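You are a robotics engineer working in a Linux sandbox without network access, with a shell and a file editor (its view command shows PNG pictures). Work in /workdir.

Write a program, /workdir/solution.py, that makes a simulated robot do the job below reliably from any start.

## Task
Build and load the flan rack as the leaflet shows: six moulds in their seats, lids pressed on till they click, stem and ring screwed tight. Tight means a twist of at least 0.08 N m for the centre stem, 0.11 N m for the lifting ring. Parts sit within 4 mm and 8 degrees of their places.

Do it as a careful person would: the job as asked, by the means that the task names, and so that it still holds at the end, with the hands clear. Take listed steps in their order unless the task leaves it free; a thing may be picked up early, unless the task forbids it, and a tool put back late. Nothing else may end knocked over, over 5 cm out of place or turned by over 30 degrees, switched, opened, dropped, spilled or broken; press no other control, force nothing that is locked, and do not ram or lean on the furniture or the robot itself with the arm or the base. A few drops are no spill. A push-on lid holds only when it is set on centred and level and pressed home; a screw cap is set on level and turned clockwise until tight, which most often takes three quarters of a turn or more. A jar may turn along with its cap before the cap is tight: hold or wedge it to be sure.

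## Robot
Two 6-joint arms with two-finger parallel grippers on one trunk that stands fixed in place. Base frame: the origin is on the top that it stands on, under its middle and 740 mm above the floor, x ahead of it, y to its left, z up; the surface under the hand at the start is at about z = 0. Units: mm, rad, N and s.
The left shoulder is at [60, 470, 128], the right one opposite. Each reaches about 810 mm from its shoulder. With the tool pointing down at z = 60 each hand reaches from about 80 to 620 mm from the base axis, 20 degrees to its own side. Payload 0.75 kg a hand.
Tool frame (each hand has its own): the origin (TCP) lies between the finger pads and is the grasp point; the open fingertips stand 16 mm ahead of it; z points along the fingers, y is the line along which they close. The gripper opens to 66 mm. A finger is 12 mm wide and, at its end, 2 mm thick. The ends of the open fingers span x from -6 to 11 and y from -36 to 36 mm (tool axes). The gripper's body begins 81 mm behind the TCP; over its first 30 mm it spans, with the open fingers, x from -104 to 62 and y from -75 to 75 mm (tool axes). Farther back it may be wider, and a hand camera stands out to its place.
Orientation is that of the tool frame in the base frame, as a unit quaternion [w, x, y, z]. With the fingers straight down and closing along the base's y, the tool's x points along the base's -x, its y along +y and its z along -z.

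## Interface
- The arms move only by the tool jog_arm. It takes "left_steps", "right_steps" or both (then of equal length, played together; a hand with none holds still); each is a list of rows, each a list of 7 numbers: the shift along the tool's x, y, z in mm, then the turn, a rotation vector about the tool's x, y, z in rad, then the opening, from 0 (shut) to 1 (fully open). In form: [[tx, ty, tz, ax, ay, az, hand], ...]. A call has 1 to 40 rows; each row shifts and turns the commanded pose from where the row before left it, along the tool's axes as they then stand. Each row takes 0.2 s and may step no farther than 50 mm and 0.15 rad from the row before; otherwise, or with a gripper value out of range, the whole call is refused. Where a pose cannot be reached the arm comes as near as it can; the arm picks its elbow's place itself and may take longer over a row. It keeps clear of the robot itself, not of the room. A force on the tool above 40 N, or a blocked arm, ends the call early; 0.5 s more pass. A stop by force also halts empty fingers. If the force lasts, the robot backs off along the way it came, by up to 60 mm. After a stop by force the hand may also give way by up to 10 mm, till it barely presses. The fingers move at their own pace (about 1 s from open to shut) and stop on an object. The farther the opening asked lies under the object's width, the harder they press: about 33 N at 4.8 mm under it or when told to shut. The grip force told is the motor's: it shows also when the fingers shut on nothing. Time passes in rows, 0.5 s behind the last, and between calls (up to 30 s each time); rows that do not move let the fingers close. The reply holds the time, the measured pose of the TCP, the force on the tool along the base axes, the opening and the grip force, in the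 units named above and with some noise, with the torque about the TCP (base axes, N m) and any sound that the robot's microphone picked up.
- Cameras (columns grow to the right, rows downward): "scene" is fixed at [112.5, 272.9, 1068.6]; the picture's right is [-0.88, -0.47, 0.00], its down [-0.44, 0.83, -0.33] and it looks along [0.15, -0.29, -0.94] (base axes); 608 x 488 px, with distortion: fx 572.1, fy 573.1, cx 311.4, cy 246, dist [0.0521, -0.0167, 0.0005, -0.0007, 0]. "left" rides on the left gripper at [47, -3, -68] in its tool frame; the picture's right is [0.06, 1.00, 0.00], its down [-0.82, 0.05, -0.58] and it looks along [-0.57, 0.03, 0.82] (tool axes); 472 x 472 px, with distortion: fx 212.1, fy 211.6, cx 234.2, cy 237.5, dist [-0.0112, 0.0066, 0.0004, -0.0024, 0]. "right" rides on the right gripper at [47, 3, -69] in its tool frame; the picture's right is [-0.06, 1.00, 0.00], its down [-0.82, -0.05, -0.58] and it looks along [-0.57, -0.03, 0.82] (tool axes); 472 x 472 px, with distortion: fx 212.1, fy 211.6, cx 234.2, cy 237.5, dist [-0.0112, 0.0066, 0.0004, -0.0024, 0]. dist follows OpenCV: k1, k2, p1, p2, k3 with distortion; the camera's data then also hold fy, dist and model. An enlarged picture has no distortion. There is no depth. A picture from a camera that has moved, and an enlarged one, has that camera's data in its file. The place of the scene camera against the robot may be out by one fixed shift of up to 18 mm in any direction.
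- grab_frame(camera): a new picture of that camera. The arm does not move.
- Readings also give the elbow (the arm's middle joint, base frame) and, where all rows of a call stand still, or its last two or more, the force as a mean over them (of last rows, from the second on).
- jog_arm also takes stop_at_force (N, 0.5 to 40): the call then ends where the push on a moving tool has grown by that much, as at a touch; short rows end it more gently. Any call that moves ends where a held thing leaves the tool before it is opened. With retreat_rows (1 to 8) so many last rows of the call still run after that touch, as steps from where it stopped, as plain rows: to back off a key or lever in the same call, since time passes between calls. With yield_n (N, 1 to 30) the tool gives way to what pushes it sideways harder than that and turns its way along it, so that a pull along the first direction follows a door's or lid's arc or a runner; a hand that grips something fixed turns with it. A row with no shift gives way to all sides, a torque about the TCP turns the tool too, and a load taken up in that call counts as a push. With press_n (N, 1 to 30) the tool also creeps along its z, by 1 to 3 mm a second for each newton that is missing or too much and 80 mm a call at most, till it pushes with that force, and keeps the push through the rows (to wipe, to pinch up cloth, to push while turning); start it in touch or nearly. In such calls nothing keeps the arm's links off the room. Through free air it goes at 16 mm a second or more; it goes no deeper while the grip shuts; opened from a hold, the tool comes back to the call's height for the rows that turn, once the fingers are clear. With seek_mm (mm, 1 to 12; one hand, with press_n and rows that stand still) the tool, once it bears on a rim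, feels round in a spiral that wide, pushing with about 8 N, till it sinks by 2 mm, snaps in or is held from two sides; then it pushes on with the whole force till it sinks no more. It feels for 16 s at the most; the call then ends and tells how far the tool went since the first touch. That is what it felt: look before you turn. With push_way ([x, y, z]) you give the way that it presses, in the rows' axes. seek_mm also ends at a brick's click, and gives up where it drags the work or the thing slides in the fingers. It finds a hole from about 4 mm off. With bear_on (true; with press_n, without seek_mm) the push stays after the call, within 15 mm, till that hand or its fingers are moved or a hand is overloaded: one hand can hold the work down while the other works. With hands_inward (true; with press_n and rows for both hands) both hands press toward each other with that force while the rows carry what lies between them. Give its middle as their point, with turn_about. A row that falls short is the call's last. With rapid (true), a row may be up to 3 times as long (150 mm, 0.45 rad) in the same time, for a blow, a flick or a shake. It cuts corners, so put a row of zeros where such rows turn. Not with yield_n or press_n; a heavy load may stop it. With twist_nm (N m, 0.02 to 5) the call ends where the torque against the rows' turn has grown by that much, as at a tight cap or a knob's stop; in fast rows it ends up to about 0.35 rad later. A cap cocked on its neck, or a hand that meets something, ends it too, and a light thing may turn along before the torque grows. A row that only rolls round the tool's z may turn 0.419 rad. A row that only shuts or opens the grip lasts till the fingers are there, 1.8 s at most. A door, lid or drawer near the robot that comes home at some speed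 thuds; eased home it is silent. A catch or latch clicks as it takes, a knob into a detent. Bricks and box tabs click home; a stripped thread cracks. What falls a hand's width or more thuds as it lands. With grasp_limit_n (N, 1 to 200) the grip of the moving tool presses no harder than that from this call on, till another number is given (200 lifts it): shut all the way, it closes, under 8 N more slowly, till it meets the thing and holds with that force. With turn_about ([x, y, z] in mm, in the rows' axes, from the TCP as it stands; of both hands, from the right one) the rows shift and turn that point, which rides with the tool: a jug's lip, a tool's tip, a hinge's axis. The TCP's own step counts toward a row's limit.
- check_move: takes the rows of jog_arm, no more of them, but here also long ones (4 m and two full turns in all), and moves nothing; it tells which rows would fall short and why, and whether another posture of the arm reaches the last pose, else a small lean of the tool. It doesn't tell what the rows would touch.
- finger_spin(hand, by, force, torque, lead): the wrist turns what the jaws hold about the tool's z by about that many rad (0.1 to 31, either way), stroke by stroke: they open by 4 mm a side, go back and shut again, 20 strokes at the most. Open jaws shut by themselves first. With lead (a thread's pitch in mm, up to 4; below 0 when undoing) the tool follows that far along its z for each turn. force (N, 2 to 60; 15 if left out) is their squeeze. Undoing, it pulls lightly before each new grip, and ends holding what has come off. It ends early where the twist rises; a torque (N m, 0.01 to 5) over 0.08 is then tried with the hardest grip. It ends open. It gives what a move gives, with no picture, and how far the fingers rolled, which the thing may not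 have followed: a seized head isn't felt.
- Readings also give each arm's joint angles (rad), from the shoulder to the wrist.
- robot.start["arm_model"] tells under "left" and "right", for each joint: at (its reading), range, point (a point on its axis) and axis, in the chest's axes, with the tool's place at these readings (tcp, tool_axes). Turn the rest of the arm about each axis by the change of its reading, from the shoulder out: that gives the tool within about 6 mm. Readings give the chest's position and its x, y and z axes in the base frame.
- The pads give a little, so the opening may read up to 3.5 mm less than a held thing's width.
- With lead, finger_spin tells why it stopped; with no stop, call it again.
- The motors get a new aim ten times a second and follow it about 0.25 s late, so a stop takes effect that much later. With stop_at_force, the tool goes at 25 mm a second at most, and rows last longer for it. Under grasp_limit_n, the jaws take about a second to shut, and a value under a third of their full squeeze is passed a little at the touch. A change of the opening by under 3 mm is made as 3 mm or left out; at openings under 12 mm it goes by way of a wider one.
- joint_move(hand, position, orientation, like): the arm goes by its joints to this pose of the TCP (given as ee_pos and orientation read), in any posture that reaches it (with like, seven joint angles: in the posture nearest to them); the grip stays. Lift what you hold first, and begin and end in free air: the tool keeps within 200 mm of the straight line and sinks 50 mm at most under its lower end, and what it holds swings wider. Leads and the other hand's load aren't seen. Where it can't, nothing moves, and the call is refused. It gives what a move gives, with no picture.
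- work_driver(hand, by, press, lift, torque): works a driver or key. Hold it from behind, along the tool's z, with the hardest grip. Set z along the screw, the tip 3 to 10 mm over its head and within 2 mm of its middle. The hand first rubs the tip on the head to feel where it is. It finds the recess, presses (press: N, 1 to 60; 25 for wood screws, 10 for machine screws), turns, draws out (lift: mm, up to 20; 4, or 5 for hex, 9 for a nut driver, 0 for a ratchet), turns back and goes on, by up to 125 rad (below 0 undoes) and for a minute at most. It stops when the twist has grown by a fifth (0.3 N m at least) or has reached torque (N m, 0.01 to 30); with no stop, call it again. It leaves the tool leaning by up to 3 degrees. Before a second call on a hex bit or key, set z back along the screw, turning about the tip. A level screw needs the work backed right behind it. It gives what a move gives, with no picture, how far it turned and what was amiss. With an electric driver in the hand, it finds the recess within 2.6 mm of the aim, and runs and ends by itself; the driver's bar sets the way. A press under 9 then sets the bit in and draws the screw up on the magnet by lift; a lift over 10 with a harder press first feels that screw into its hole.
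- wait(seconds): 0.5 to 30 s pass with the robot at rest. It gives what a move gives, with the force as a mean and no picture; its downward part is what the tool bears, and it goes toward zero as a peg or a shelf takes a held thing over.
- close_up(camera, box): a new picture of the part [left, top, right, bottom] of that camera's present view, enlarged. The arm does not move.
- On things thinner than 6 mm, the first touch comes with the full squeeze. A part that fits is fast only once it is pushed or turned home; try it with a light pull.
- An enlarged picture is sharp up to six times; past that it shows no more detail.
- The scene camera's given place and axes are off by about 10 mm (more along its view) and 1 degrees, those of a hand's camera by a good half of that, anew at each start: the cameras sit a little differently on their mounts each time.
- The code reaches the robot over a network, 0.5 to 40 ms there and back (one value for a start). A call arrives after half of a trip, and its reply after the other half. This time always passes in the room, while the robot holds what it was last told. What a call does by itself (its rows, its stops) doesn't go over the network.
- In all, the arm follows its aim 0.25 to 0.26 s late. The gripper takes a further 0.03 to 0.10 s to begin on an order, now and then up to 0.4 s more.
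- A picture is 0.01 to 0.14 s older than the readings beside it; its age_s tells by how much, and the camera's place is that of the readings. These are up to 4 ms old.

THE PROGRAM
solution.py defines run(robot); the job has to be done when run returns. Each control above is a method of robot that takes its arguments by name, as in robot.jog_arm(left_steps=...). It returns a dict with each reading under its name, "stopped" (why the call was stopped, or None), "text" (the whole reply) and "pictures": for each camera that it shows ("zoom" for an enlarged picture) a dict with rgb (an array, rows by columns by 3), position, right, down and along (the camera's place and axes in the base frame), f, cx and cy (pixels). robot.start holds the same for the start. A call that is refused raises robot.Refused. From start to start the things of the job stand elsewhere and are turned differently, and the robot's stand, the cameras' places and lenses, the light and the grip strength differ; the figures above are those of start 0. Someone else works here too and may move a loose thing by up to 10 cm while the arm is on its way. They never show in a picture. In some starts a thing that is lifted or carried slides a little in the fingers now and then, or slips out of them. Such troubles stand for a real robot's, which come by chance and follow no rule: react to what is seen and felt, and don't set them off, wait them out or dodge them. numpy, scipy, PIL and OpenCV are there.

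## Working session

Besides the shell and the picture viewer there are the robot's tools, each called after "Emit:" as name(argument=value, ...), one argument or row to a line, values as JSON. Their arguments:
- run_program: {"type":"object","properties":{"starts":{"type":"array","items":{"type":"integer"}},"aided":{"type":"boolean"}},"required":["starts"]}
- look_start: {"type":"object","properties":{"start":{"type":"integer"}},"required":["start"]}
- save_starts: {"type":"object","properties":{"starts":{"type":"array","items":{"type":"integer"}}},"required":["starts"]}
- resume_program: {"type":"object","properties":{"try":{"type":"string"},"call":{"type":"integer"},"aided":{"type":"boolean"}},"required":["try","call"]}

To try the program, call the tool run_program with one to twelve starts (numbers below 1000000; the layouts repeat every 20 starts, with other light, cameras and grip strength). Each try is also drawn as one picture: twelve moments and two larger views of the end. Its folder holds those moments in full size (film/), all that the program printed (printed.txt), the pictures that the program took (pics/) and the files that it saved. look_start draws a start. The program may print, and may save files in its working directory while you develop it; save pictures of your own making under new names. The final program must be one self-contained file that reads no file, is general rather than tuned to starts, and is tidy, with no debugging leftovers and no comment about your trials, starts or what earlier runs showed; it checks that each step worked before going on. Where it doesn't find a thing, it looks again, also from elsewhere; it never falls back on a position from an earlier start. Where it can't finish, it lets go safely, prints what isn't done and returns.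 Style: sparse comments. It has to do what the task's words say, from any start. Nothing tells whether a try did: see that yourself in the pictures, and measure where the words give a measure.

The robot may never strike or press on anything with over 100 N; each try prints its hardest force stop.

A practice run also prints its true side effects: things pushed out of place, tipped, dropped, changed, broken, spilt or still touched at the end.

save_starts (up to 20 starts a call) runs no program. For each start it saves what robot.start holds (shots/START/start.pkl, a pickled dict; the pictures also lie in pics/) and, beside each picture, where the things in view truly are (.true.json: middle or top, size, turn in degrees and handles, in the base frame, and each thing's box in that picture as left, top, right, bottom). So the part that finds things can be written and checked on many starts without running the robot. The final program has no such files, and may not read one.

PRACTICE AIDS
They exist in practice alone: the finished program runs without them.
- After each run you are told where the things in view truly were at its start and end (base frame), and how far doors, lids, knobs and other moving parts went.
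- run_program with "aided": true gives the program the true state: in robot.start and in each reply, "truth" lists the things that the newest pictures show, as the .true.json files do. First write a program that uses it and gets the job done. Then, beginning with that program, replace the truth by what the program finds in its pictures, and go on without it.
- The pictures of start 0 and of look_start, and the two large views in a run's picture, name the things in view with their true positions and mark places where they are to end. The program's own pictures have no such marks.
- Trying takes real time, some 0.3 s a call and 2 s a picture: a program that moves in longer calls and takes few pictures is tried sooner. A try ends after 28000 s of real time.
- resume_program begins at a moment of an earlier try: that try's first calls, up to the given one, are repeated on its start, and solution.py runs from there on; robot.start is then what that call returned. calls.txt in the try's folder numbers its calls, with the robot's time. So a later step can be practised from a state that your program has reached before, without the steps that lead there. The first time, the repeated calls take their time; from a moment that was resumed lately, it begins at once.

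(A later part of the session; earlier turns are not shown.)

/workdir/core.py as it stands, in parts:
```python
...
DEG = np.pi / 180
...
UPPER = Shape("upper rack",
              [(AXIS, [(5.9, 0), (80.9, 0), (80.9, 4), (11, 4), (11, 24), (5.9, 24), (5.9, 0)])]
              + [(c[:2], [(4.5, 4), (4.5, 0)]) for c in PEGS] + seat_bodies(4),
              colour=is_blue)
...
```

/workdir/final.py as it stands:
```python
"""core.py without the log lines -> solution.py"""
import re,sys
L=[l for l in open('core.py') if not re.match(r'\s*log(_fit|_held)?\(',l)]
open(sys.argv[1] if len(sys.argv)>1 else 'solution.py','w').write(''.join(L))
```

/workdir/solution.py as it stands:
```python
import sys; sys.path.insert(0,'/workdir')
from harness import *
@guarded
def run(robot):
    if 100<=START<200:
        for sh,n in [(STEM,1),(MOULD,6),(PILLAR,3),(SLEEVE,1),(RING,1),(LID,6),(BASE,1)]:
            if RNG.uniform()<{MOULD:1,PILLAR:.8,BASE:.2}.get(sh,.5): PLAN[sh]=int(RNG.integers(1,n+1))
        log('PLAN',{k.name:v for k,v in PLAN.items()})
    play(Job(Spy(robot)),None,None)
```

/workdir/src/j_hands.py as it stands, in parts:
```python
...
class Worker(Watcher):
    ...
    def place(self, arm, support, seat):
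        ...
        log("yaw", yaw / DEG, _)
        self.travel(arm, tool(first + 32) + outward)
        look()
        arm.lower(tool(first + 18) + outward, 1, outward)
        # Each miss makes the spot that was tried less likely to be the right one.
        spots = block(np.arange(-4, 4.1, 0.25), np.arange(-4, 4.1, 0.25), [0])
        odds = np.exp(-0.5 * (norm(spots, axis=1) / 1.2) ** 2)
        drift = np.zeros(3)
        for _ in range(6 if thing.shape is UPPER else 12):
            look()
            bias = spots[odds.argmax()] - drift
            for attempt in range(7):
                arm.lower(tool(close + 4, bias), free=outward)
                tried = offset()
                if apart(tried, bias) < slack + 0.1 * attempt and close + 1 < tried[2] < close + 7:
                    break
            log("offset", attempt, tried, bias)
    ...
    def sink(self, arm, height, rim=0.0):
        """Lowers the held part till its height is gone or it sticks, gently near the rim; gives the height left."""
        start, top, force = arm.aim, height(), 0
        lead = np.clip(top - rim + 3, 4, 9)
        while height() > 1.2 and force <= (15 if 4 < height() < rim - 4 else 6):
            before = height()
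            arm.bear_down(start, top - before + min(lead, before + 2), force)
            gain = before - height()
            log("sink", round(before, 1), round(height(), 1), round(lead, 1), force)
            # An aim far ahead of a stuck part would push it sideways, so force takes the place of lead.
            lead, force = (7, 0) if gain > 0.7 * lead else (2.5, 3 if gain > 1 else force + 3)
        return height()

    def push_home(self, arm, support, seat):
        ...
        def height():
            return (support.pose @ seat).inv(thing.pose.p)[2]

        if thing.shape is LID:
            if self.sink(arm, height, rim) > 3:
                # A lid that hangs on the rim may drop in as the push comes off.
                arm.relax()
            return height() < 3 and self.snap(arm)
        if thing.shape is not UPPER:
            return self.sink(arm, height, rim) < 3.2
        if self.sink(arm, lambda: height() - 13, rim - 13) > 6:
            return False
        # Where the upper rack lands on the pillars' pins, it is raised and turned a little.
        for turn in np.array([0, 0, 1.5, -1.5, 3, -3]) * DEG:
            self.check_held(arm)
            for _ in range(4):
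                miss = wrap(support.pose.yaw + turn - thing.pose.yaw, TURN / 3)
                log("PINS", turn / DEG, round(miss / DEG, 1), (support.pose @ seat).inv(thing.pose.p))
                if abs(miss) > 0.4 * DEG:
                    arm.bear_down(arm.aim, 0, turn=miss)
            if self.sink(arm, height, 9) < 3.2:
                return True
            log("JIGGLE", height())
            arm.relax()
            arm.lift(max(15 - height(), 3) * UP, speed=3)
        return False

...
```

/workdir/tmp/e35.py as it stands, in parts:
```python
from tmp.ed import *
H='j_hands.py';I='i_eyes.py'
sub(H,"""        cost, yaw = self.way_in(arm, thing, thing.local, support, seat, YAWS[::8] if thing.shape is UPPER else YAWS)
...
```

View /workdir/runs/034_start303/film.png

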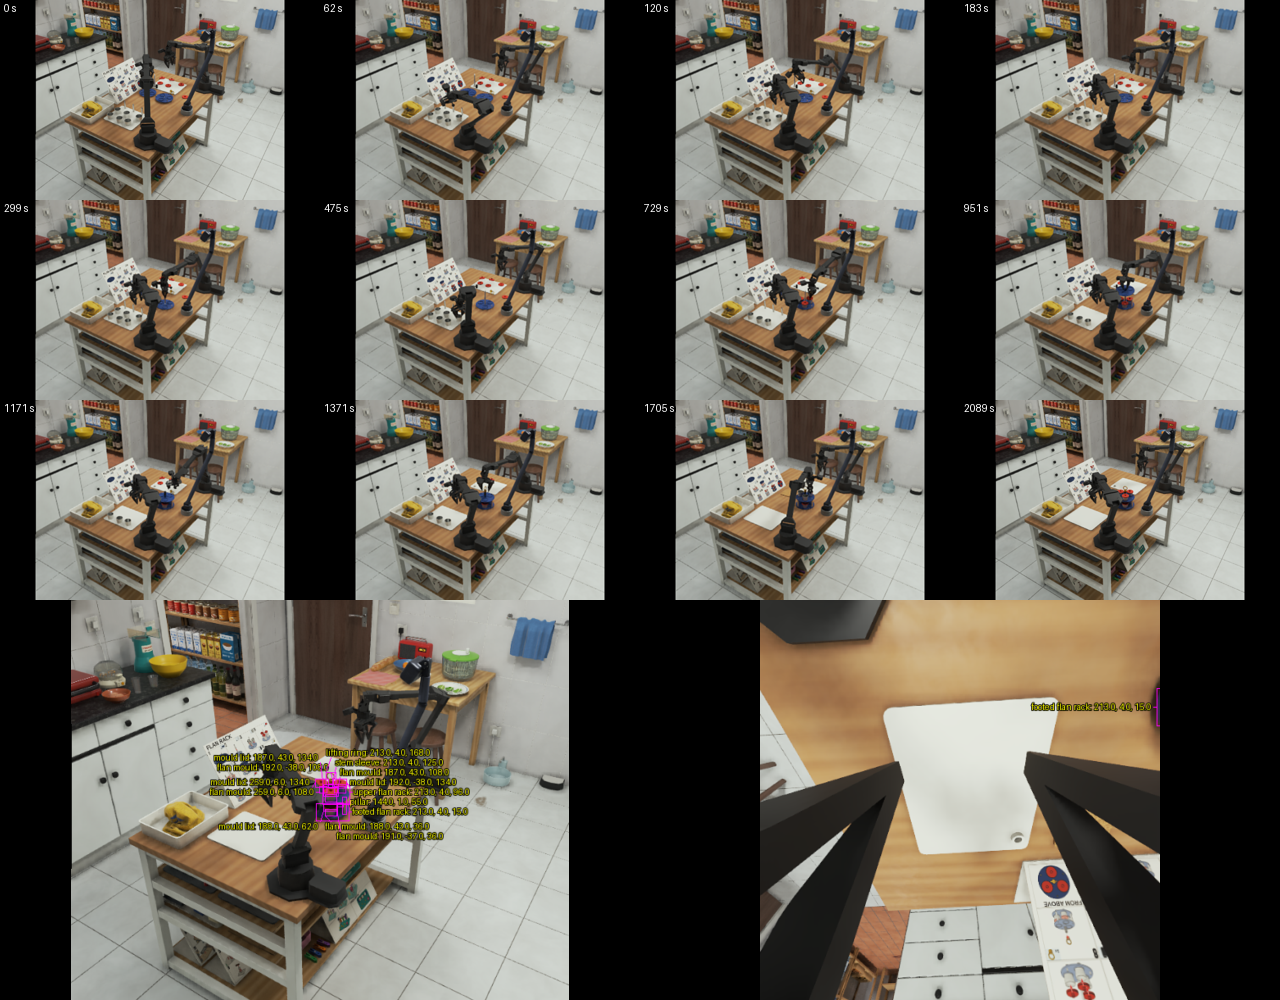

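```bash
cd /workdir; for s in 303 308 309; do echo == $s; grep -h "JIGGLE\|PINS\|STUCK upper\|held upper\|TROUBLE" runs/034_start$s/log.txt | awk '/PINS/{p=$0; if(!f)print; f=1; next} {if(f&&p)print p; f=0; p=""; print}' | grep -B3 -A1 JIGGLE | cut -c1-120 | head -22; done
```

```text
== 303
 595 held upper rack  SLID 0.51/419 pad [4.7 0.2 8.5] axis [-7.6  0.1] moved [ 0.8  0.0 -0.4] [0.8 3.3 6.8] open 20.7
 595 PINS 0.0 7.0 [-1.2 -1.0 12.7]
 596 PINS 0.0 0.3 [-2.0 -3.1 12.2]
 601 JIGGLE 5.700789319296405
 604 held upper rack  SLID 0.51/455 pad [5.1 0.2 8.3] axis [-0.6  0.6] moved [-1.2 -0.1 -0.0] [ 0.6 -7.0  0.8] open 20.7
 604 PINS 0.0 0.7 [-0.3 -0.3 11.4]
 605 PINS 0.0 0.2 [-0.4 -2.2 14.7]
 615 JIGGLE 7.431105563294366
 618 held upper rack   0.52/450 pad [5.1 0.2 8.3] axis [-1.0  0.4] moved [ 0.1  0.0 -0.0] [-0.2  0.4 -0.1] open 20.7
 618 PINS 1.5 1.6 [ 0.2 -0.4 12.8]
 619 PINS 1.5 0.3 [-0.3 -2.4 14.8]
 622 JIGGLE 9.20030005644584
 625 held upper rack  SLID 0.50/425 pad [4.9 0.2 8.3] axis [-6.7 -0.1] moved [ 1.1  0.1 -0.1] [-0.5  5.7 -0.3] open 20.7
 625 PINS -1.5 -3.1 [-0.5 -1.7 12.2]
 627 PINS -1.5 -0.1 [-0.7 -3.2 12.7]
 630 JIGGLE 10.875538113999141
 633 held upper rack   0.50/431 pad [4.9 0.2 8.3] axis [-5.7 -0.6] moved [-0.2  0.1  0.0] [-0.5 -1.0 -0.2] open 20.7
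 633 PINS 3.0 4.5 [-0.1 -1.2 15.7]
 635 PINS 3.0 -0.4 [-1.0 -3.2 16.2]
 643 JIGGLE 9.841939913764449
 646 held upper rack   0.50/429 pad [4.9 0.1 8.3] axis [-5.5 -0.4] moved [-0.0 -0.0 -0.0] [ 0.2 -0.2 -0.0] open 20.7
 646 PINS -3.0 -6.4 [ 0.1 -1.4 15.5]
== 308
 640 held upper rack   0.68/498 pad [ 3.0 -0.9  9.6] axis [-10.5   0.1] moved [0.0 0.0 0.0] [0.0 0.0 0.1] open 20.5
 640 PINS 0.0 0.6 [-0.6  0.7 13.6]
 643 PINS 0.0 -0.1 [-0.5  0.1 13.7]
 647 JIGGLE 5.937539461768296
 650 held upper rack   0.68/519 pad [ 3.0 -0.9  9.6] axis [-10.5   0.0] moved [-0.0 -0.0 -0.0] [-0.0 -0.0  0.0] open 20.
 650 PINS 0.0 -0.3 [-0.4  0.7 23.9]
 650 PINS 0.0 -0.3 [-0.4  0.7 23.9]
 653 JIGGLE 22.95099777965818
 656 held upper rack   0.68/529 pad [ 3.0 -0.9  9.6] axis [-10.5   0.0] moved [-0.0 -0.0 -0.0] [-0.0 -0.0  0.0] open 20.
 656 PINS 1.5 1.5 [-0.1  1.0 28.3]
 658 PINS 1.5 0.2 [ 0.8  1.1 30.7]
 664 JIGGLE 24.770259478182766
 667 held upper rack   0.69/531 pad [ 3.0 -0.9  9.6] axis [-10.5   0.0] moved [0.0 0.0 0.0] [0.0 0.0 0.0] open 20.5
 667 PINS -1.5 -2.6 [-0.0  1.1 29.3]
 668 PINS -1.5 0.0 [ 0.7  0.3 35.5]
 671 JIGGLE 31.673078179960882
 674 held upper rack   0.68/534 pad [ 3.0 -0.9  9.6] axis [-10.5   0.0] moved [-0.0 -0.0  0.0] [-0.0 -0.0  0.0] open 20.
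 674 PINS 3.0 5.4 [ 0.2  1.2 36.2]
 676 PINS 3.0 -0.1 [ 0.9  1.1 39.0]
 679 JIGGLE 34.2417609858402
 682 held upper rack   0.69/537 pad [ 3.0 -0.9  9.6] axis [-10.5   0.0] moved [ 0.0 -0.0  0.0] [-0.0  0.0  0.0] open 20.
 682 PINS -3.0 -6.1 [ 0.3  1.4 40.4]
== 309
 594 held upper rack  SLID 0.61/523 pad [ 4.8  0.4 10.6] axis [0.9 0.1] moved [-0.1 -0.0 -0.6] [ 0.1 -1.0  9.5] open 20.
 594 PINS 0.0 9.6 [ 0.6 -0.3  9.9]
 596 PINS 0.0 0.1 [ 0.0 -1.9  9.6]
 599 JIGGLE 9.146115698868314
 602 held upper rack   0.63/527 pad [ 4.9  0.4 10.5] axis [0.6 0.4] moved [ 0.2 -0.1 -0.1] [0.4 0.4 0.4] open 20.6
 602 PINS 0.0 0.4 [ 0.7 -0.7 17.1]
 602 PINS 0.0 0.4 [ 0.7 -0.7 17.1]
 605 JIGGLE 14.799484649402686
 608 held upper rack   0.62/533 pad [ 4.9  0.4 10.5] axis [0.3 0.2] moved [0.1 0.0 0.1] [-0.3  0.3 -0.1] open 20.6
 608 PINS 1.5 1.8 [ 0.6 -0.6 21.2]
 609 PINS 1.5 0.3 [ 0.2 -2.5 20.9]
 615 JIGGLE 5.380066342279235
 618 held upper rack   0.63/519 pad [ 5.0  0.4 10.5] axis [-2.8  0.0] moved [ 0.7  0.0 -0.1] [-0.2  3.0 -0.3] open 20.6
 618 PINS -1.5 -3.2 [-0.8 -1.2 14.7]
 619 PINS -1.5 -0.4 [-1.5 -2.8 14.8]
 622 JIGGLE 14.604253343815842
 625 held upper rack   0.63/523 pad [ 5.0  0.4 10.5] axis [-2.6  0.0] moved [0.0 0.0 0.0] [-0.0 -0.1 -0.0] open 20.6
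 625 PINS 3.0 4.2 [-0.5 -1.3 18.5]
 626 PINS 3.0 0.3 [-1.1 -2.9 18.7]
 635 JIGGLE 10.568534712126677
 638 held upper rack   0.63/522 pad [ 5.1  0.3 10.5] axis [-0.7  0.2] moved [-0.4 -0.1  0.0] [ 0.2 -1.9  0.1] open 20.6
 638 PINS -3.0 -5.6 [-0.3 -1.0 16.1]
```

```bash
cd /workdir; python3 - <<'E'
from tmp.ed import *
sub('j_hands.py','''        if self.sink(arm, lambda: height() - 13, rim - 13) > 6:
            return False
        # Where the upper rack lands on the pillars' pins, it is raised and turned a little.
        for turn in np.array([0, 0, 1.5, -1.5, 3, -3]) * DEG:
''','''        # Where the upper rack lands on the pillars' pins, it is raised and turned a little.
        for turn in np.array([0, 0, 1.5, -1.5, 3, -3]) * DEG:
            if self.sink(arm, lambda: height() - 13, rim - 13) > 6:
                return False
''')
sub('j_hands.py','if self.sink(arm, height, 9) < 3.2:','if self.sink(arm, height, 12) < 6:')
sub('j_hands.py','(15 if 4 < height() < rim - 4 else 6)','(15 if 3 < height() < rim - 4 else 6)')
sub('j_hands.py','range(6 if thing.shape is UPPER else 12)','range(6 if thing.shape is UPPER else 8)')
E
./build.sh; python3 final.py; python3 tmp/lint.py solution.py; python3 -c "import solution"; grep -n "log\b\|log(\|log_" solution.py; grep -n "#" solution.py | cut -c1-150
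```

```text
unused def run
unused arg edges eye
unused arg edges pitch
long lines [] lines 1932
28:# ---------------------------------------------------------------- geometry
113:# ---------------------------------------------------------------- shapes
181:                # Seen edge-on, the circles of one face would all count the same line.
294:DECK = {BASE: 16, UPPER: 4}  # the height of each rack's top face
295:MOULD_FOOT, LID_FOOT = 1.0, 35.2  # how high a mould stands over its deck, and a lid over its mould's foot
298:# ---------------------------------------------------------------- pictures
451:# ---------------------------------------------------------------- finding things
619:# ---------------------------------------------------------------- kinematics
622:WRIST = -200 * UP  # in the tool's frame
623:# How far off the readings may be: joint zeros, sag, foot, camera place and camera axes.
738:# ---------------------------------------------------------------- one arm
741:PAD = np.array([2.5, 0, 10])  # where the fingers bear on a part
742:PLAY = np.array([12, 16, 22, 10, 8, 12]) / 1000  # how far a joint's aim goes back before the joint follows
743:STIFFNESS = np.array([230, 230, 210, 55, 80, 15]) * 1000  # N mm per rad
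762:        self.setbacks = []  # postures in which the present step has gone wrong
924:# ---------------------------------------------------------------- the table
1080:# ---------------------------------------------------------------- keeping track of things
1082:# For each part: the height at which the pads take it, its width there, and the opening to come with.
1085:# Places of the tool (x, y, lean) from which each arm's side of the table is searched.
1105:        self.heights = {}  # for each kind of part, the height of the seat that it was last taken to
1136:        # Lying on the table, a thin bright rod mirrors it and shows faint edges.
1148:            # A bright rod mirrors the dark fingers, so its colour tells nothing.
1313:        # The leaflet's pictures and edges, a little behind the last row of moulds, look much like parts.
1318:            # The footed rack looks much like the upper one.
1357:# ---------------------------------------------------------------- picking and placing
1359:ON_AXIS = np.array([0.5, 0, 10])  # where the fingers take a part that the wrist is to turn
1362:# For each part: the heights over its seat at which it first meets its guide and at which the fit gets close,
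1363:# and how far off it may be there.
1366:STOOD_UP = (MOULD, LID, SLEEVE)  # parts that are set upright before they are fitted
1367:DETOUR = 90  # the cost of laying a part down to take it anew
1382:            # A wide part is taken leaning, so that the camera sees past it.
1387:        # Only a thick part leaves room for one finger to go lower than the other.
1406:            # Either end will do for its top, and the nearer one is handier.
1433:        # The fingers centre the part and square it to their faces.
1557:        # Each miss makes the spot that was tried less likely to be the right one.
1587:            # An aim far ahead of a stuck part would push it sideways, so force takes the place of lead.
1600:                # A lid that hangs on the rim may drop in as the push comes off.
1605:        # Where the upper rack lands on the pillars' pins, it is raised and turned a little.
1646:        # The upper rack hides the rest, and may have dragged it along.
1702:                # A stop lets the wrist spring back, so the last pull has none: the fingers slip before it can strip.
1715:# ---------------------------------------------------------------- the job
```

Emit:
run_program(
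  starts=[312,313,314,315,316,317,318,319,320,331,327,329],
)

```text
start 312: the program ran to its end; ended at 1432 s after 902 calls; force stops 0; side effects: none; picture: runs/035_start312/film.png
truly, at the start (base frame, mm): footed flan rack middle [223.0, 84.0, 15.0], turned -8.0 degrees; pillar middle [235.0, 240.0, 47.0], turned -90.0 degrees; pillar middle [325.0, 240.0, 47.0], turned -90.0 degrees; pillar middle [415.0, 240.0, 47.0], turned -90.0 degrees; upper flan rack middle [419.0, -40.0, 20.0], turned -94.0 degrees; flan mould middle [230.0, 415.0, 28.0], turned -90.0 degrees; flan mould middle [245.0, 311.0, 28.0], turned 175.0 degrees; flan mould middle [325.0, 415.0, 28.0], turned -90.0 degrees; flan mould middle [325.0, 327.0, 28.0], turned -90.0 degrees; flan mould middle [420.0, 415.0, 28.0], turned -90.0 degrees; flan mould middle [420.0, 327.0, 28.0], turned -90.0 degrees; stem sleeve middle [496.0, -207.0, 9.0], turned 92.0 degrees; mould lid middle [235.0, -296.0, 19.0], turned -123.0 degrees; mould lid middle [230.0, -397.0, 19.0], turned -90.0 degrees; mould lid middle [325.0, -307.0, 19.0], turned -90.0 degrees; mould lid middle [348.0, -398.0, 19.0], turned 165.0 degrees
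truly, at the end (base frame, mm): footed flan rack middle [216.0, -3.0, 15.0], turned -30.0 degrees; pillar middle [250.0, 57.0, 54.0], turned 166.0 degrees; pillar middle [146.0, -3.0, 54.0], turned -135.0 degrees; pillar middle [250.0, -62.0, 54.0], turned -44.0 degrees; upper flan rack middle [216.0, -3.0, 96.0], turned -29.0 degrees; flan mould middle [192.0, 36.0, 108.0], turned -148.0 degrees; flan mould middle [194.0, -44.0, 108.0], turned -75.0 degrees; flan mould middle [193.0, -44.0, 36.0], turned -15.0 degrees; flan mould middle [261.0, -3.0, 108.0], turned 31.0 degrees; stem sleeve middle [216.0, -3.0, 125.0], turned 79.0 degrees; mould lid middle [192.0, 36.0, 134.0], turned -74.0 degrees; mould lid middle [262.0, -3.0, 62.0], turned 122.0 degrees; mould lid middle [194.0, -44.0, 134.0], turned -150.0 degrees; mould lid middle [193.0, -44.0, 62.0], turned 78.0 degrees; mould lid middle [261.0, -3.0, 134.0], turned 27.0 degrees; centre stem middle [216.0, -3.0, 85.0], turned -60.0 degrees
The rack is built and loaded.

start 313: the program ran to its end; ended at 1460 s after 884 calls; force stops 0; side effects: none; picture: runs/035_start313/film.png
truly, at the start (base frame, mm): footed flan rack middle [222.0, 44.0, 15.0], turned -6.0 degrees; pillar middle [237.0, 240.0, 47.0], turned -92.0 degrees; pillar middle [327.0, 237.0, 47.0], turned -92.0 degrees; pillar middle [417.0, 234.0, 47.0], turned -92.0 degrees; upper flan rack middle [418.0, -62.0, 20.0], turned -94.0 degrees; flan mould middle [238.0, 415.0, 28.0], turned -92.0 degrees; flan mould middle [231.0, 314.0, 28.0], turned -175.0 degrees; flan mould middle [333.0, 412.0, 28.0], turned -92.0 degrees; flan mould middle [330.0, 324.0, 28.0], turned -92.0 degrees; flan mould middle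 [428.0, 409.0, 28.0], turned -92.0 degrees; flan mould middle [481.0, 204.0, 24.0], turned 180.0 degrees; stem sleeve middle [399.0, -186.0, 17.0], turned 116.0 degrees; mould lid middle [221.0, -312.0, 19.0], turned 118.0 degrees; mould lid middle [230.0, -397.0, 19.0], turned -90.0 degrees; mould lid middle [415.0, -308.0, 19.0], turned 56.0 degrees; mould lid middle [348.0, -421.0, 19.0], turned -53.0 degrees
truly, at the end (base frame, mm): footed flan rack middle [221.0, -1.0, 15.0], turned -31.0 degrees; pillar middle [256.0, 58.0, 55.0], turned 162.0 degrees; pillar middle [152.0, 0.0, 55.0], turned -147.0 degrees; pillar middle [254.0, -62.0, 55.0], turned -103.0 degrees; upper flan rack middle [221.0, -2.0, 96.0], turned -31.0 degrees; flan mould middle [197.0, 38.0, 108.0], turned -156.0 degrees; flan mould middle [266.0, -3.0, 108.0], turned 133.0 degrees; stem sleeve middle [221.0, -2.0, 125.0], turned 147.0 degrees; mould lid middle [198.0, -42.0, 62.0], turned 146.0 degrees; mould lid middle [197.0, 38.0, 134.0], turned 0.0 degrees; mould lid middle [268.0, -2.0, 62.0], turned -159.0 degrees; mould lid middle [266.0, -3.0, 134.0], turned 38.0 degrees; mould lid middle [198.0, 38.0, 62.0], turned 139.0 degrees; mould lid middle [198.0, -43.0, 134.0], turned -134.0 degrees; centre stem middle [221.0, -1.0, 85.0], turned -57.0 degrees; lifting ring middle [221.0, -1.0, 168.0], turned 173.0 degrees
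the mould is not where it was: looking again
The rack is built and loaded.

start 314: the program ran to its end; ended at 1457 s after 880 calls; force stops 0; side effects: none; picture: runs/035_start314/film.png
truly, at the start (base frame, mm): footed flan rack middle [260.0, -38.0, 15.0], turned -76.0 degrees; pillar middle [285.0, 240.0, 47.0], turned -90.0 degrees; pillar middle [375.0, 240.0, 47.0], turned -90.0 degrees; pillar middle [465.0, 240.0, 47.0], turned -90.0 degrees; upper flan rack middle [458.0, -52.0, 20.0], turned -88.0 degrees; flan mould middle [280.0, 415.0, 28.0], turned -90.0 degrees; flan mould middle [274.0, 308.0, 28.0], turned 101.0 degrees; flan mould middle [375.0, 415.0, 28.0], turned -90.0 degrees; flan mould middle [375.0, 327.0, 28.0], turned -90.0 degrees; flan mould middle [470.0, 415.0, 28.0], turned -90.0 degrees; flan mould middle [470.0, 327.0, 28.0], turned -90.0 degrees; stem sleeve middle [419.0, -256.0, 25.0], turned 176.0 degrees; mould lid middle [278.0, -271.0, 19.0], turned 171.0 degrees; mould lid middle [280.0, -397.0, 19.0], turned -90.0 degrees; mould lid middle [367.0, -323.0, 19.0], turned 7.0 degrees; mould lid middle [375.0, -397.0, 19.0], turned -90.0 degrees
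truly, at the end (base frame, mm): footed flan rack middle [226.0, 4.0, 15.0], turned -34.0 degrees; pillar middle [264.0, 61.0, 55.0], turned 160.0 degrees; pillar middle [158.0, 8.0, 54.0], turned -3.0 degrees; pillar middle [257.0, -58.0, 54.0], turned -156.0 degrees; upper flan rack middle [226.0, 4.0, 96.0], turned -33.0 degrees; flan mould middle [205.0, 45.0, 108.0], turned -153.0 degrees; flan mould middle [272.0, 1.0, 108.0], turned 58.0 degrees; stem sleeve middle [226.0, 4.0, 125.0], turned -142.0 degrees; mould lid middle [206.0, 45.0, 62.0], turned 139.0 degrees; mould lid middle [272.0, 1.0, 134.0], turned 29.0 degrees; mould lid middle [201.0, -35.0, 62.0], turned 51.0 degrees; mould lid middle [201.0, -34.0, 134.0], turned -17.0 degrees; mould lid middle [273.0, 0.0, 62.0], turned 104.0 degrees; mould lid middle [205.0, 45.0, 134.0], turned -38.0 degrees; centre stem middle [226.0, 4.0, 85.0], turned -34.0 degrees; lifting ring middle [226.0, 4.0, 168.0], turned 46.0 degrees
the footed rack is not where it was: looking again
The rack is built and loaded.

start 315: the program ran to its end; ended at 1456 s after 921 calls; force stops 0; side effects: none; picture: runs/035_start315/film.png
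truly, at the start (base frame, mm): footed flan rack middle [320.0, 124.0, 15.0], turned -87.0 degrees; pillar middle [281.0, 277.0, 47.0], turned -86.0 degrees; pillar middle [371.0, 283.0, 47.0], turned -86.0 degrees; pillar middle [461.0, 289.0, 47.0], turned -86.0 degrees; upper flan rack middle [421.0, -49.0, 20.0], turned -103.0 degrees; flan mould middle [264.0, 451.0, 28.0], turned -86.0 degrees; flan mould middle [270.0, 363.0, 28.0], turned -86.0 degrees; flan mould middle [359.0, 457.0, 28.0], turned -86.0 degrees; flan mould middle [365.0, 370.0, 28.0], turned -86.0 degrees; flan mould middle [454.0, 464.0, 28.0], turned -86.0 degrees; flan mould middle [460.0, 376.0, 28.0], turned -86.0 degrees; stem sleeve middle [442.0, -218.0, 25.0], turned 130.0 degrees; mould lid middle [146.0, -174.0, 11.0], turned -116.0 degrees; mould lid middle [284.0, -365.0, 19.0], turned -92.0 degrees; mould lid middle [382.0, -278.0, 19.0], turned -92.0 degrees; mould lid middle [357.0, -374.0, 19.0], turned 92.0 degrees
truly, at the end (base frame, mm): footed flan rack middle [211.0, -4.0, 15.0], turned -32.0 degrees; pillar middle [247.0, 54.0, 55.0], turned 155.0 degrees; pillar middle [141.0, -2.0, 54.0], turned -130.0 degrees; pillar middle [243.0, -66.0, 54.0], turned -101.0 degrees; upper flan rack middle [211.0, -5.0, 96.0], turned -32.0 degrees; flan mould middle [257.0, -7.0, 108.0], turned 47.0 degrees; flan mould middle [190.0, 36.0, 108.0], turned -103.0 degrees; flan mould middle [257.0, -7.0, 36.0], turned 19.0 degrees; stem sleeve middle [211.0, -4.0, 125.0], turned 171.0 degrees; mould lid middle [257.0, -7.0, 134.0], turned -171.0 degrees; mould lid middle [190.0, 36.0, 134.0], turned 26.0 degrees; mould lid middle [185.0, -46.0, 134.0], turned -27.0 degrees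; lifting ring middle [211.0, -4.0, 168.0], turned 166.0 degrees; flan rack board middle [365.0, 378.0, 4.0], turned -86.0 degrees; flan rack board middle [382.0, -286.0, 9.0], turned -92.0 degrees; cork trivet middle [422.0, -49.0, 4.0], turned -103.0 degrees
The rack is built and loaded.

start 316: the program ran to its end; ended at 1462 s after 888 calls; force stops 0; side effects: none; picture: runs/035_start316/film.png
truly, at the start (base frame, mm): footed flan rack middle [317.0, 90.0, 15.0], turned -90.0 degrees; pillar middle [285.0, 240.0, 47.0], turned -90.0 degrees; pillar middle [375.0, 240.0, 47.0], turned -90.0 degrees; pillar middle [465.0, 240.0, 47.0], turned -90.0 degrees; upper flan rack middle [460.0, -80.0, 20.0], turned -90.0 degrees; flan mould middle [280.0, 415.0, 28.0], turned -90.0 degrees; flan mould middle [266.0, 341.0, 28.0], turned -65.0 degrees; flan mould middle [375.0, 415.0, 28.0], turned -90.0 degrees; flan mould middle [375.0, 327.0, 28.0], turned -90.0 degrees; flan mould middle [470.0, 415.0, 28.0], turned -90.0 degrees; flan mould middle [470.0, 327.0, 28.0], turned -90.0 degrees; stem sleeve middle [452.0, -214.0, 25.0], turned -133.0 degrees; mould lid middle [325.0, -206.0, 19.0], turned 172.0 degrees; mould lid middle [276.0, -427.0, 17.0], turned 99.0 degrees; mould lid middle [377.0, -299.0, 19.0], turned -93.0 degrees; mould lid middle [373.0, -388.0, 19.0], turned -93.0 degrees
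truly, at the end (base frame, mm): footed flan rack middle [208.0, -3.0, 15.0], turned -31.0 degrees; pillar middle [243.0, 57.0, 54.0], turned 156.0 degrees; pillar middle [138.0, -1.0, 54.0], turned 15.0 degrees; pillar middle [241.0, -63.0, 54.0], turned -166.0 degrees; upper flan rack middle [208.0, -3.0, 96.0], turned -31.0 degrees; flan mould middle [184.0, 37.0, 108.0], turned -165.0 degrees; flan mould middle [183.0, -43.0, 36.0], turned -45.0 degrees; flan mould middle [253.0, -5.0, 108.0], turned 43.0 degrees; flan mould middle [256.0, -4.0, 36.0], turned 0.0 degrees; stem sleeve middle [207.0, -3.0, 125.0], turned -105.0 degrees; mould lid middle [183.0, -45.0, 134.0], turned -51.0 degrees; mould lid middle [253.0, -5.0, 134.0], turned -79.0 degrees; mould lid middle [184.0, 37.0, 134.0], turned -19.0 degrees; lifting ring middle [208.0, -3.0, 168.0], turned 162.0 degrees; flan rack board middle [377.0, -307.0, 9.0], turned -93.0 degrees; flan rack board middle [375.0, 335.0, 4.0], turned -90.0 degrees
The rack is built and loaded.

start 317: the program ran to its end; ended at 1375 s after 842 calls; force stops 0; side effects: none; picture: runs/035_start317/film.png
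truly, at the start (base frame, mm): footed flan rack middle [217.0, 83.0, 15.0], turned -99.0 degrees; pillar middle [228.0, 285.0, 47.0], turned -89.0 degrees; pillar middle [318.0, 286.0, 47.0], turned -89.0 degrees; upper flan rack middle [418.0, 17.0, 20.0], turned -92.0 degrees; flan mould middle [229.0, 472.0, 28.0], turned 47.0 degrees; flan mould middle [221.0, 372.0, 28.0], turned -89.0 degrees; flan mould middle [315.0, 461.0, 28.0], turned -89.0 degrees; flan mould middle [316.0, 373.0, 28.0], turned -89.0 degrees; flan mould middle [410.0, 463.0, 28.0], turned -89.0 degrees; flan mould middle [411.0, 375.0, 28.0], turned -89.0 degrees; stem sleeve middle [367.0, -136.0, 17.0], turned -138.0 degrees; mould lid middle [119.0, -169.0, 11.0], turned 58.0 degrees; mould lid middle [236.0, -359.0, 19.0], turned -88.0 degrees; mould lid middle [328.0, -267.0, 19.0], turned -88.0 degrees; mould lid middle [331.0, -357.0, 19.0], turned -88.0 degrees; mould lid middle [435.0, -275.0, 19.0], turned -180.0 degrees
truly, at the end (base frame, mm): footed flan rack middle [212.0, -1.0, 15.0], turned -151.0 degrees; pillar middle [247.0, 58.0, 54.0], turned 165.0 degrees; pillar middle [143.0, 0.0, 54.0], turned -133.0 degrees; pillar middle [245.0, -62.0, 54.0], turned -103.0 degrees; upper flan rack middle [212.0, -2.0, 96.0], turned -31.0 degrees; flan mould middle [189.0, 38.0, 108.0], turned -29.0 degrees; flan mould middle [257.0, -3.0, 108.0], turned 45.0 degrees; stem sleeve middle [212.0, -2.0, 125.0], turned -112.0 degrees; mould lid middle [187.0, -44.0, 134.0], turned 31.0 degrees; mould lid middle [257.0, -3.0, 134.0], turned -29.0 degrees; mould lid middle [189.0, 38.0, 134.0], turned 58.0 degrees; lifting ring middle [212.0, -1.0, 168.0], turned 172.0 degrees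; flan rack board middle [329.0, -275.0, 9.0], turned -88.0 degrees; flan rack board middle [316.0, 381.0, 4.0], turned -89.0 degrees; cork trivet middle [418.0, 18.0, 4.0], turned -92.0 degrees
The rack is built and loaded.

start 318: the program ran to its end; ended at 1578 s after 967 calls; force stops 0; side effects: none; picture: runs/035_start318/film.png
truly, at the start (base frame, mm): footed flan rack middle [361.0, 100.0, 15.0], turned 86.0 degrees; pillar middle [285.0, 240.0, 47.0], turned -90.0 degrees; pillar middle [375.0, 240.0, 47.0], turned -90.0 degrees; pillar middle [465.0, 240.0, 47.0], turned -90.0 degrees; upper flan rack middle [460.0, -80.0, 20.0], turned -90.0 degrees; flan mould middle [296.0, 415.0, 28.0], turned 41.0 degrees; flan mould middle [262.0, 326.0, 28.0], turned -75.0 degrees; flan mould middle [375.0, 415.0, 28.0], turned -90.0 degrees; flan mould middle [375.0, 327.0, 28.0], turned -90.0 degrees; flan mould middle [470.0, 415.0, 28.0], turned -90.0 degrees; flan mould middle [470.0, 327.0, 28.0], turned -90.0 degrees; stem sleeve middle [366.0, -174.0, 9.0], turned 4.0 degrees; mould lid middle [280.0, -307.0, 19.0], turned -90.0 degrees; mould lid middle [278.0, -447.0, 16.0], turned 23.0 degrees; mould lid middle [375.0, -307.0, 19.0], turned -90.0 degrees; mould lid middle [375.0, -397.0, 19.0], turned -90.0 degrees
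truly, at the end (base frame, mm): footed flan rack middle [222.0, -3.0, 15.0], turned 90.0 degrees; pillar middle [256.0, 57.0, 55.0], turned 165.0 degrees; pillar middle [153.0, -3.0, 55.0], turned 0.0 degrees; pillar middle [256.0, -62.0, 55.0], turned -165.0 degrees; upper flan rack middle [222.0, -3.0, 96.0], turned -29.0 degrees; flan mould middle [199.0, 36.0, 108.0], turned -15.0 degrees; flan mould middle [199.0, 38.0, 36.0], turned -122.0 degrees; flan mould middle [200.0, -45.0, 108.0], turned -102.0 degrees; flan mould middle [197.0, -43.0, 36.0], turned 15.0 degrees; flan mould middle [269.0, -4.0, 108.0], turned 42.0 degrees; stem sleeve middle [222.0, -3.0, 125.0], turned 98.0 degrees; mould lid middle [199.0, 38.0, 62.0], turned -137.0 degrees; mould lid middle [200.0, -45.0, 134.0], turned -65.0 degrees; mould lid middle [268.0, -3.0, 62.0], turned 89.0 degrees; mould lid middle [269.0, -4.0, 134.0], turned 35.0 degrees; mould lid middle [197.0, -43.0, 62.0], turned 63.0 degrees
the mould is not where it was: looking again
the hand is kept from the ring: looking again
The rack is built and loaded.

start 319: the program ran to its end; ended at 1422 s after 854 calls; force stops 0; side effects: none; picture: runs/035_start319/film.png
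truly, at the start (base frame, mm): footed flan rack middle [212.0, -35.0, 15.0], turned 103.0 degrees; pillar middle [234.0, 275.0, 47.0], turned -90.0 degrees; pillar middle [324.0, 274.0, 47.0], turned -90.0 degrees; pillar middle [414.0, 274.0, 47.0], turned -90.0 degrees; upper flan rack middle [423.0, -45.0, 20.0], turned -91.0 degrees; flan mould middle [230.0, 450.0, 28.0], turned -90.0 degrees; flan mould middle [229.0, 362.0, 28.0], turned -90.0 degrees; flan mould middle [325.0, 449.0, 28.0], turned -90.0 degrees; flan mould middle [324.0, 361.0, 28.0], turned -90.0 degrees; flan mould middle [420.0, 449.0, 28.0], turned -90.0 degrees; flan mould middle [419.0, 361.0, 28.0], turned -90.0 degrees; stem sleeve middle [297.0, -183.0, 25.0], turned 8.0 degrees; mould lid middle [242.0, -263.0, 19.0], turned 26.0 degrees; mould lid middle [255.0, -395.0, 17.0], turned -2.0 degrees; mould lid middle [329.0, -261.0, 19.0], turned -90.0 degrees; mould lid middle [329.0, -351.0, 19.0], turned -90.0 degrees
truly, at the end (base frame, mm): footed flan rack middle [226.0, 7.0, 15.0], turned 91.0 degrees; pillar middle [260.0, 67.0, 54.0], turned 165.0 degrees; pillar middle [157.0, 6.0, 54.0], turned -1.0 degrees; pillar middle [261.0, -52.0, 54.0], turned 134.0 degrees; upper flan rack middle [227.0, 7.0, 96.0], turned -30.0 degrees; flan mould middle [204.0, 48.0, 108.0], turned -151.0 degrees; flan mould middle [273.0, 7.0, 108.0], turned 29.0 degrees; stem sleeve middle [226.0, 7.0, 125.0], turned 68.0 degrees; mould lid middle [203.0, 46.0, 62.0], turned -21.0 degrees; mould lid middle [273.0, 7.0, 134.0], turned -153.0 degrees; mould lid middle [204.0, -33.0, 62.0], turned -1.0 degrees; mould lid middle [205.0, -34.0, 134.0], turned -75.0 degrees; mould lid middle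 [272.0, 6.0, 62.0], turned 18.0 degrees; mould lid middle [204.0, 48.0, 134.0], turned -103.0 degrees; lifting ring middle [226.0, 7.0, 168.0], turned 49.0 degrees; flan rack board middle [329.0, -270.0, 9.0], turned -90.0 degrees
The rack is built and loaded.

start 320: the program ran to its end; ended at 1429 s after 887 calls; force stops 0; side effects: none; picture: runs/035_start320/film.png
truly, at the start (base frame, mm): footed flan rack middle [307.0, 53.0, 15.0], turned 88.0 degrees; pillar middle [285.0, 190.0, 47.0], turned -90.0 degrees; pillar middle [375.0, 190.0, 47.0], turned -90.0 degrees; pillar middle [465.0, 190.0, 47.0], turned -90.0 degrees; upper flan rack middle [402.0, -151.0, 20.0], turned -96.0 degrees; flan mould middle [280.0, 365.0, 28.0], turned -90.0 degrees; flan mould middle [264.0, 267.0, 28.0], turned 45.0 degrees; flan mould middle [375.0, 365.0, 28.0], turned -90.0 degrees; flan mould middle [375.0, 277.0, 28.0], turned -90.0 degrees; flan mould middle [470.0, 365.0, 28.0], turned -90.0 degrees; flan mould middle [470.0, 277.0, 28.0], turned -90.0 degrees; stem sleeve middle [374.0, -266.0, 25.0], turned -169.0 degrees; mould lid middle [302.0, -377.0, 19.0], turned -87.0 degrees; mould lid middle [307.0, -467.0, 19.0], turned -87.0 degrees; mould lid middle [381.0, -329.0, 19.0], turned 86.0 degrees; mould lid middle [402.0, -463.0, 19.0], turned -87.0 degrees
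truly, at the end (base frame, mm): footed flan rack middle [215.0, -3.0, 15.0], turned 89.0 degrees; pillar middle [250.0, 56.0, 54.0], turned 163.0 degrees; pillar middle [146.0, -2.0, 54.0], turned -1.0 degrees; pillar middle [248.0, -64.0, 54.0], turned -166.0 degrees; upper flan rack middle [215.0, -4.0, 96.0], turned -32.0 degrees; flan mould middle [261.0, -6.0, 108.0], turned 73.0 degrees; flan mould middle [193.0, 36.0, 108.0], turned -151.0 degrees; stem sleeve middle [215.0, -4.0, 125.0], turned -132.0 degrees; mould lid middle [191.0, -42.0, 62.0], turned -89.0 degrees; mould lid middle [261.0, -6.0, 134.0], turned 87.0 degrees; mould lid middle [193.0, 36.0, 134.0], turned 106.0 degrees; mould lid middle [191.0, -43.0, 134.0], turned -42.0 degrees; centre stem middle [215.0, -3.0, 85.0], turned -33.0 degrees; lifting ring middle [215.0, -3.0, 168.0], turned 44.0 degrees; flan rack board middle [375.0, 285.0, 4.0], turned -90.0 degrees; flan rack board middle [398.0, -381.0, 9.0], turned -87.0 degrees
The rack is built and loaded.

start 331: the program ran to its end; ended at 1469 s after 888 calls; force stops 0; side effects: none; picture: runs/035_start331/film.png
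truly, at the start (base frame, mm): footed flan rack middle [239.0, 85.0, 15.0], turned -91.0 degrees; pillar middle [235.0, 290.0, 47.0], turned -90.0 degrees; pillar middle [325.0, 290.0, 47.0], turned -90.0 degrees; pillar middle [415.0, 290.0, 47.0], turned -90.0 degrees; upper flan rack middle [410.0, -30.0, 20.0], turned -90.0 degrees; flan mould middle [236.0, 473.0, 28.0], turned -4.0 degrees; flan mould middle [230.0, 377.0, 28.0], turned -90.0 degrees; flan mould middle [325.0, 465.0, 28.0], turned -90.0 degrees; flan mould middle [325.0, 377.0, 28.0], turned -90.0 degrees; flan mould middle [420.0, 465.0, 28.0], turned -90.0 degrees; flan mould middle [420.0, 377.0, 28.0], turned -90.0 degrees; stem sleeve middle [467.0, -127.0, 9.0], turned -3.0 degrees; mould lid middle [64.0, -191.0, 11.0], turned -91.0 degrees; mould lid middle [239.0, -339.0, 19.0], turned -92.0 degrees; mould lid middle [375.0, -260.0, 19.0], turned 155.0 degrees; mould lid middle [328.0, -362.0, 19.0], turned 50.0 degrees
truly, at the end (base frame, mm): footed flan rack middle [217.0, -5.0, 15.0], turned -152.0 degrees; pillar middle [249.0, -65.0, 54.0], turned -106.0 degrees; pillar middle [252.0, 54.0, 54.0], turned 136.0 degrees; pillar middle [147.0, -3.0, 54.0], turned -16.0 degrees; upper flan rack middle [216.0, -6.0, 96.0], turned -32.0 degrees; flan mould middle [194.0, 35.0, 108.0], turned -79.0 degrees; flan mould middle [192.0, -47.0, 108.0], turned 161.0 degrees; flan mould middle [195.0, 35.0, 36.0], turned -63.0 degrees; flan mould middle [262.0, -7.0, 108.0], turned 141.0 degrees; flan mould middle [192.0, -43.0, 36.0], turned -32.0 degrees; stem sleeve middle [217.0, -5.0, 125.0], turned 130.0 degrees; mould lid middle [195.0, 35.0, 62.0], turned 87.0 degrees; mould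 lid middle [192.0, -47.0, 134.0], turned -92.0 degrees; mould lid middle [194.0, 35.0, 134.0], turned -175.0 degrees; mould lid middle [262.0, -7.0, 134.0], turned -3.0 degrees; lifting ring middle [217.0, -5.0, 168.0], turned 167.0 degrees
the left arm was stopped: stopped in row 6 (left hand): the held thing left the tool; the commanded pose is now the measured one: looking again
The rack is built and loaded.

start 327: the program ran to its end; ended at 1799 s after 1076 calls; force stops 0; side effects: none; picture: runs/035_start327/film.png
truly, at the start (base frame, mm): footed flan rack middle [286.0, 68.0, 15.0], turned -90.0 degrees; pillar middle [273.0, 235.0, 47.0], turned -94.0 degrees; pillar middle [363.0, 229.0, 47.0], turned -94.0 degrees; pillar middle [453.0, 223.0, 47.0], turned -94.0 degrees; upper flan rack middle [470.0, -63.0, 20.0], turned -88.0 degrees; flan mould middle [289.0, 399.0, 28.0], turned 1.0 degrees; flan mould middle [290.0, 312.0, 28.0], turned 47.0 degrees; flan mould middle [375.0, 403.0, 28.0], turned -94.0 degrees; flan mould middle [369.0, 316.0, 28.0], turned -94.0 degrees; flan mould middle [469.0, 397.0, 28.0], turned -94.0 degrees; flan mould middle [464.0, 309.0, 28.0], turned -94.0 degrees; stem sleeve middle [426.0, -235.0, 25.0], turned -118.0 degrees; mould lid middle [295.0, -340.0, 19.0], turned -80.0 degrees; mould lid middle [311.0, -428.0, 19.0], turned -80.0 degrees; mould lid middle [388.0, -323.0, 19.0], turned -80.0 degrees; mould lid middle [398.0, -437.0, 19.0], turned -162.0 degrees
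truly, at the end (base frame, mm): footed flan rack middle [198.0, -1.0, 15.0], turned -31.0 degrees; pillar middle [129.0, 1.0, 54.0], turned -79.0 degrees; pillar middle [231.0, -62.0, 54.0], turned -155.0 degrees; pillar middle [234.0, 58.0, 54.0], turned 133.0 degrees; upper flan rack middle [198.0, -1.0, 96.0], turned -32.0 degrees; flan mould middle [176.0, 39.0, 36.0], turned 15.0 degrees; flan mould middle [174.0, -40.0, 36.0], turned 121.0 degrees; flan mould middle [174.0, -40.0, 108.0], turned 171.0 degrees; flan mould middle [244.0, -2.0, 36.0], turned 147.0 degrees; flan mould middle [245.0, -4.0, 108.0], turned 131.0 degrees; flan mould middle [177.0, 40.0, 108.0], turned -156.0 degrees; stem sleeve middle [198.0, -1.0, 125.0], turned -60.0 degrees; mould lid middle [176.0, 39.0, 62.0], turned -79.0 degrees; mould lid middle [245.0, -4.0, 134.0], turned -66.0 degrees; mould lid middle [174.0, -40.0, 62.0], turned -35.0 degrees; mould lid middle [177.0, 40.0, 134.0], turned -13.0 degrees
the mould is not where it was: looking again
not to be found: pillar: looking again
The rack is built and loaded.

start 329: the program ran to its end; ended at 1510 s after 947 calls; force stops 0; side effects: none; picture: runs/035_start329/film.png
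truly, at the start (base frame, mm): footed flan rack middle [286.0, 42.0, 15.0], turned -70.0 degrees; pillar middle [285.0, 240.0, 47.0], turned -90.0 degrees; pillar middle [375.0, 240.0, 47.0], turned -90.0 degrees; pillar middle [465.0, 240.0, 47.0], turned -90.0 degrees; upper flan rack middle [460.0, -80.0, 20.0], turned -90.0 degrees; flan mould middle [292.0, 431.0, 28.0], turned 34.0 degrees; flan mould middle [271.0, 308.0, 28.0], turned -162.0 degrees; flan mould middle [375.0, 415.0, 28.0], turned -90.0 degrees; flan mould middle [375.0, 327.0, 28.0], turned -90.0 degrees; flan mould middle [470.0, 415.0, 28.0], turned -90.0 degrees; flan mould middle [470.0, 327.0, 28.0], turned -90.0 degrees; stem sleeve middle [420.0, -187.0, 17.0], turned -66.0 degrees; mould lid middle [158.0, -237.0, 11.0], turned -174.0 degrees; mould lid middle [280.0, -397.0, 19.0], turned -90.0 degrees; mould lid middle [375.0, -307.0, 19.0], turned -90.0 degrees; mould lid middle [375.0, -397.0, 19.0], turned -90.0 degrees
truly, at the end (base frame, mm): footed flan rack middle [188.0, -2.0, 15.0], turned -32.0 degrees; pillar middle [224.0, 57.0, 54.0], turned 164.0 degrees; pillar middle [118.0, 0.0, 54.0], turned 0.0 degrees; pillar middle [220.0, -62.0, 54.0], turned -165.0 degrees; upper flan rack middle [187.0, -2.0, 96.0], turned -32.0 degrees; flan mould middle [165.0, 39.0, 108.0], turned -29.0 degrees; flan mould middle [166.0, 39.0, 36.0], turned 151.0 degrees; flan mould middle [163.0, -42.0, 108.0], turned -92.0 degrees; flan mould middle [234.0, -4.0, 108.0], turned 43.0 degrees; stem sleeve middle [188.0, -2.0, 125.0], turned -33.0 degrees; mould lid middle [165.0, 39.0, 134.0], turned -38.0 degrees; mould lid middle [234.0, -4.0, 134.0], turned 46.0 degrees; mould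 lid middle [163.0, -42.0, 134.0], turned -60.0 degrees; lifting ring middle [188.0, -2.0, 168.0], turned 167.0 degrees; flan rack board middle [375.0, -315.0, 9.0], turned -90.0 degrees; flan rack board middle [375.0, 335.0, 4.0], turned -90.0 degrees
The rack is built and loaded.
```

```bash
cd /workdir; cmp solution.py runs/035_start318/solution.py && echo same; ls runs/035_start318 runs/035_start318/film; head -5 runs/035_start318/calls.txt | cut -c1-250; grep -c . runs/035_start318/calls.txt; grep -i -m3 "twist\|click" runs/035_start318/calls.txt | cut -c1-250; ls runs/035_start318/pics | tail -4
```

```text
same
runs/035_start318:
calls.txt
film
film.png
pics
printed.txt
solution.py

runs/035_start318/film:
00_0s.png
01_44s.png
02_106s.png
03_165s.png
04_239s.png
05_340s.png
06_569s.png
07_789s.png
08_977s.png
09_1143s.png
10_1407s.png
11_1578s.png
1 2.3 s jog_arm
2 3.9 s jog_arm
3 3.9 s grab_frame
4 7.2 s jog_arm
5 7.2 s grab_frame
967
994_zoom.json
994_zoom.png
995_zoom.json
995_zoom.png
```

```bash
cd /workdir; python3 - <<'E'
import glob,cv2,numpy as np,re
ims=[]
for s in (312,313,314,315,316,317,318,319,320,331,327,329):
    f=max(glob.glob(f'runs/035_start{s}/pics/*.png'),key=lambda f:int(f.split('/')[-1].split('_')[0]))
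    im=cv2.resize(cv2.imread(f),(380,380));cv2.putText(im,str(s),(5,24),0,.8,(255,255,255),2);ims.append(im)
cv2.imwrite('tmp/m1.png',np.vstack([np.hstack(ims[i:i+4]) for i in (0,4,8)]))
E
```

```text
(no output)
```

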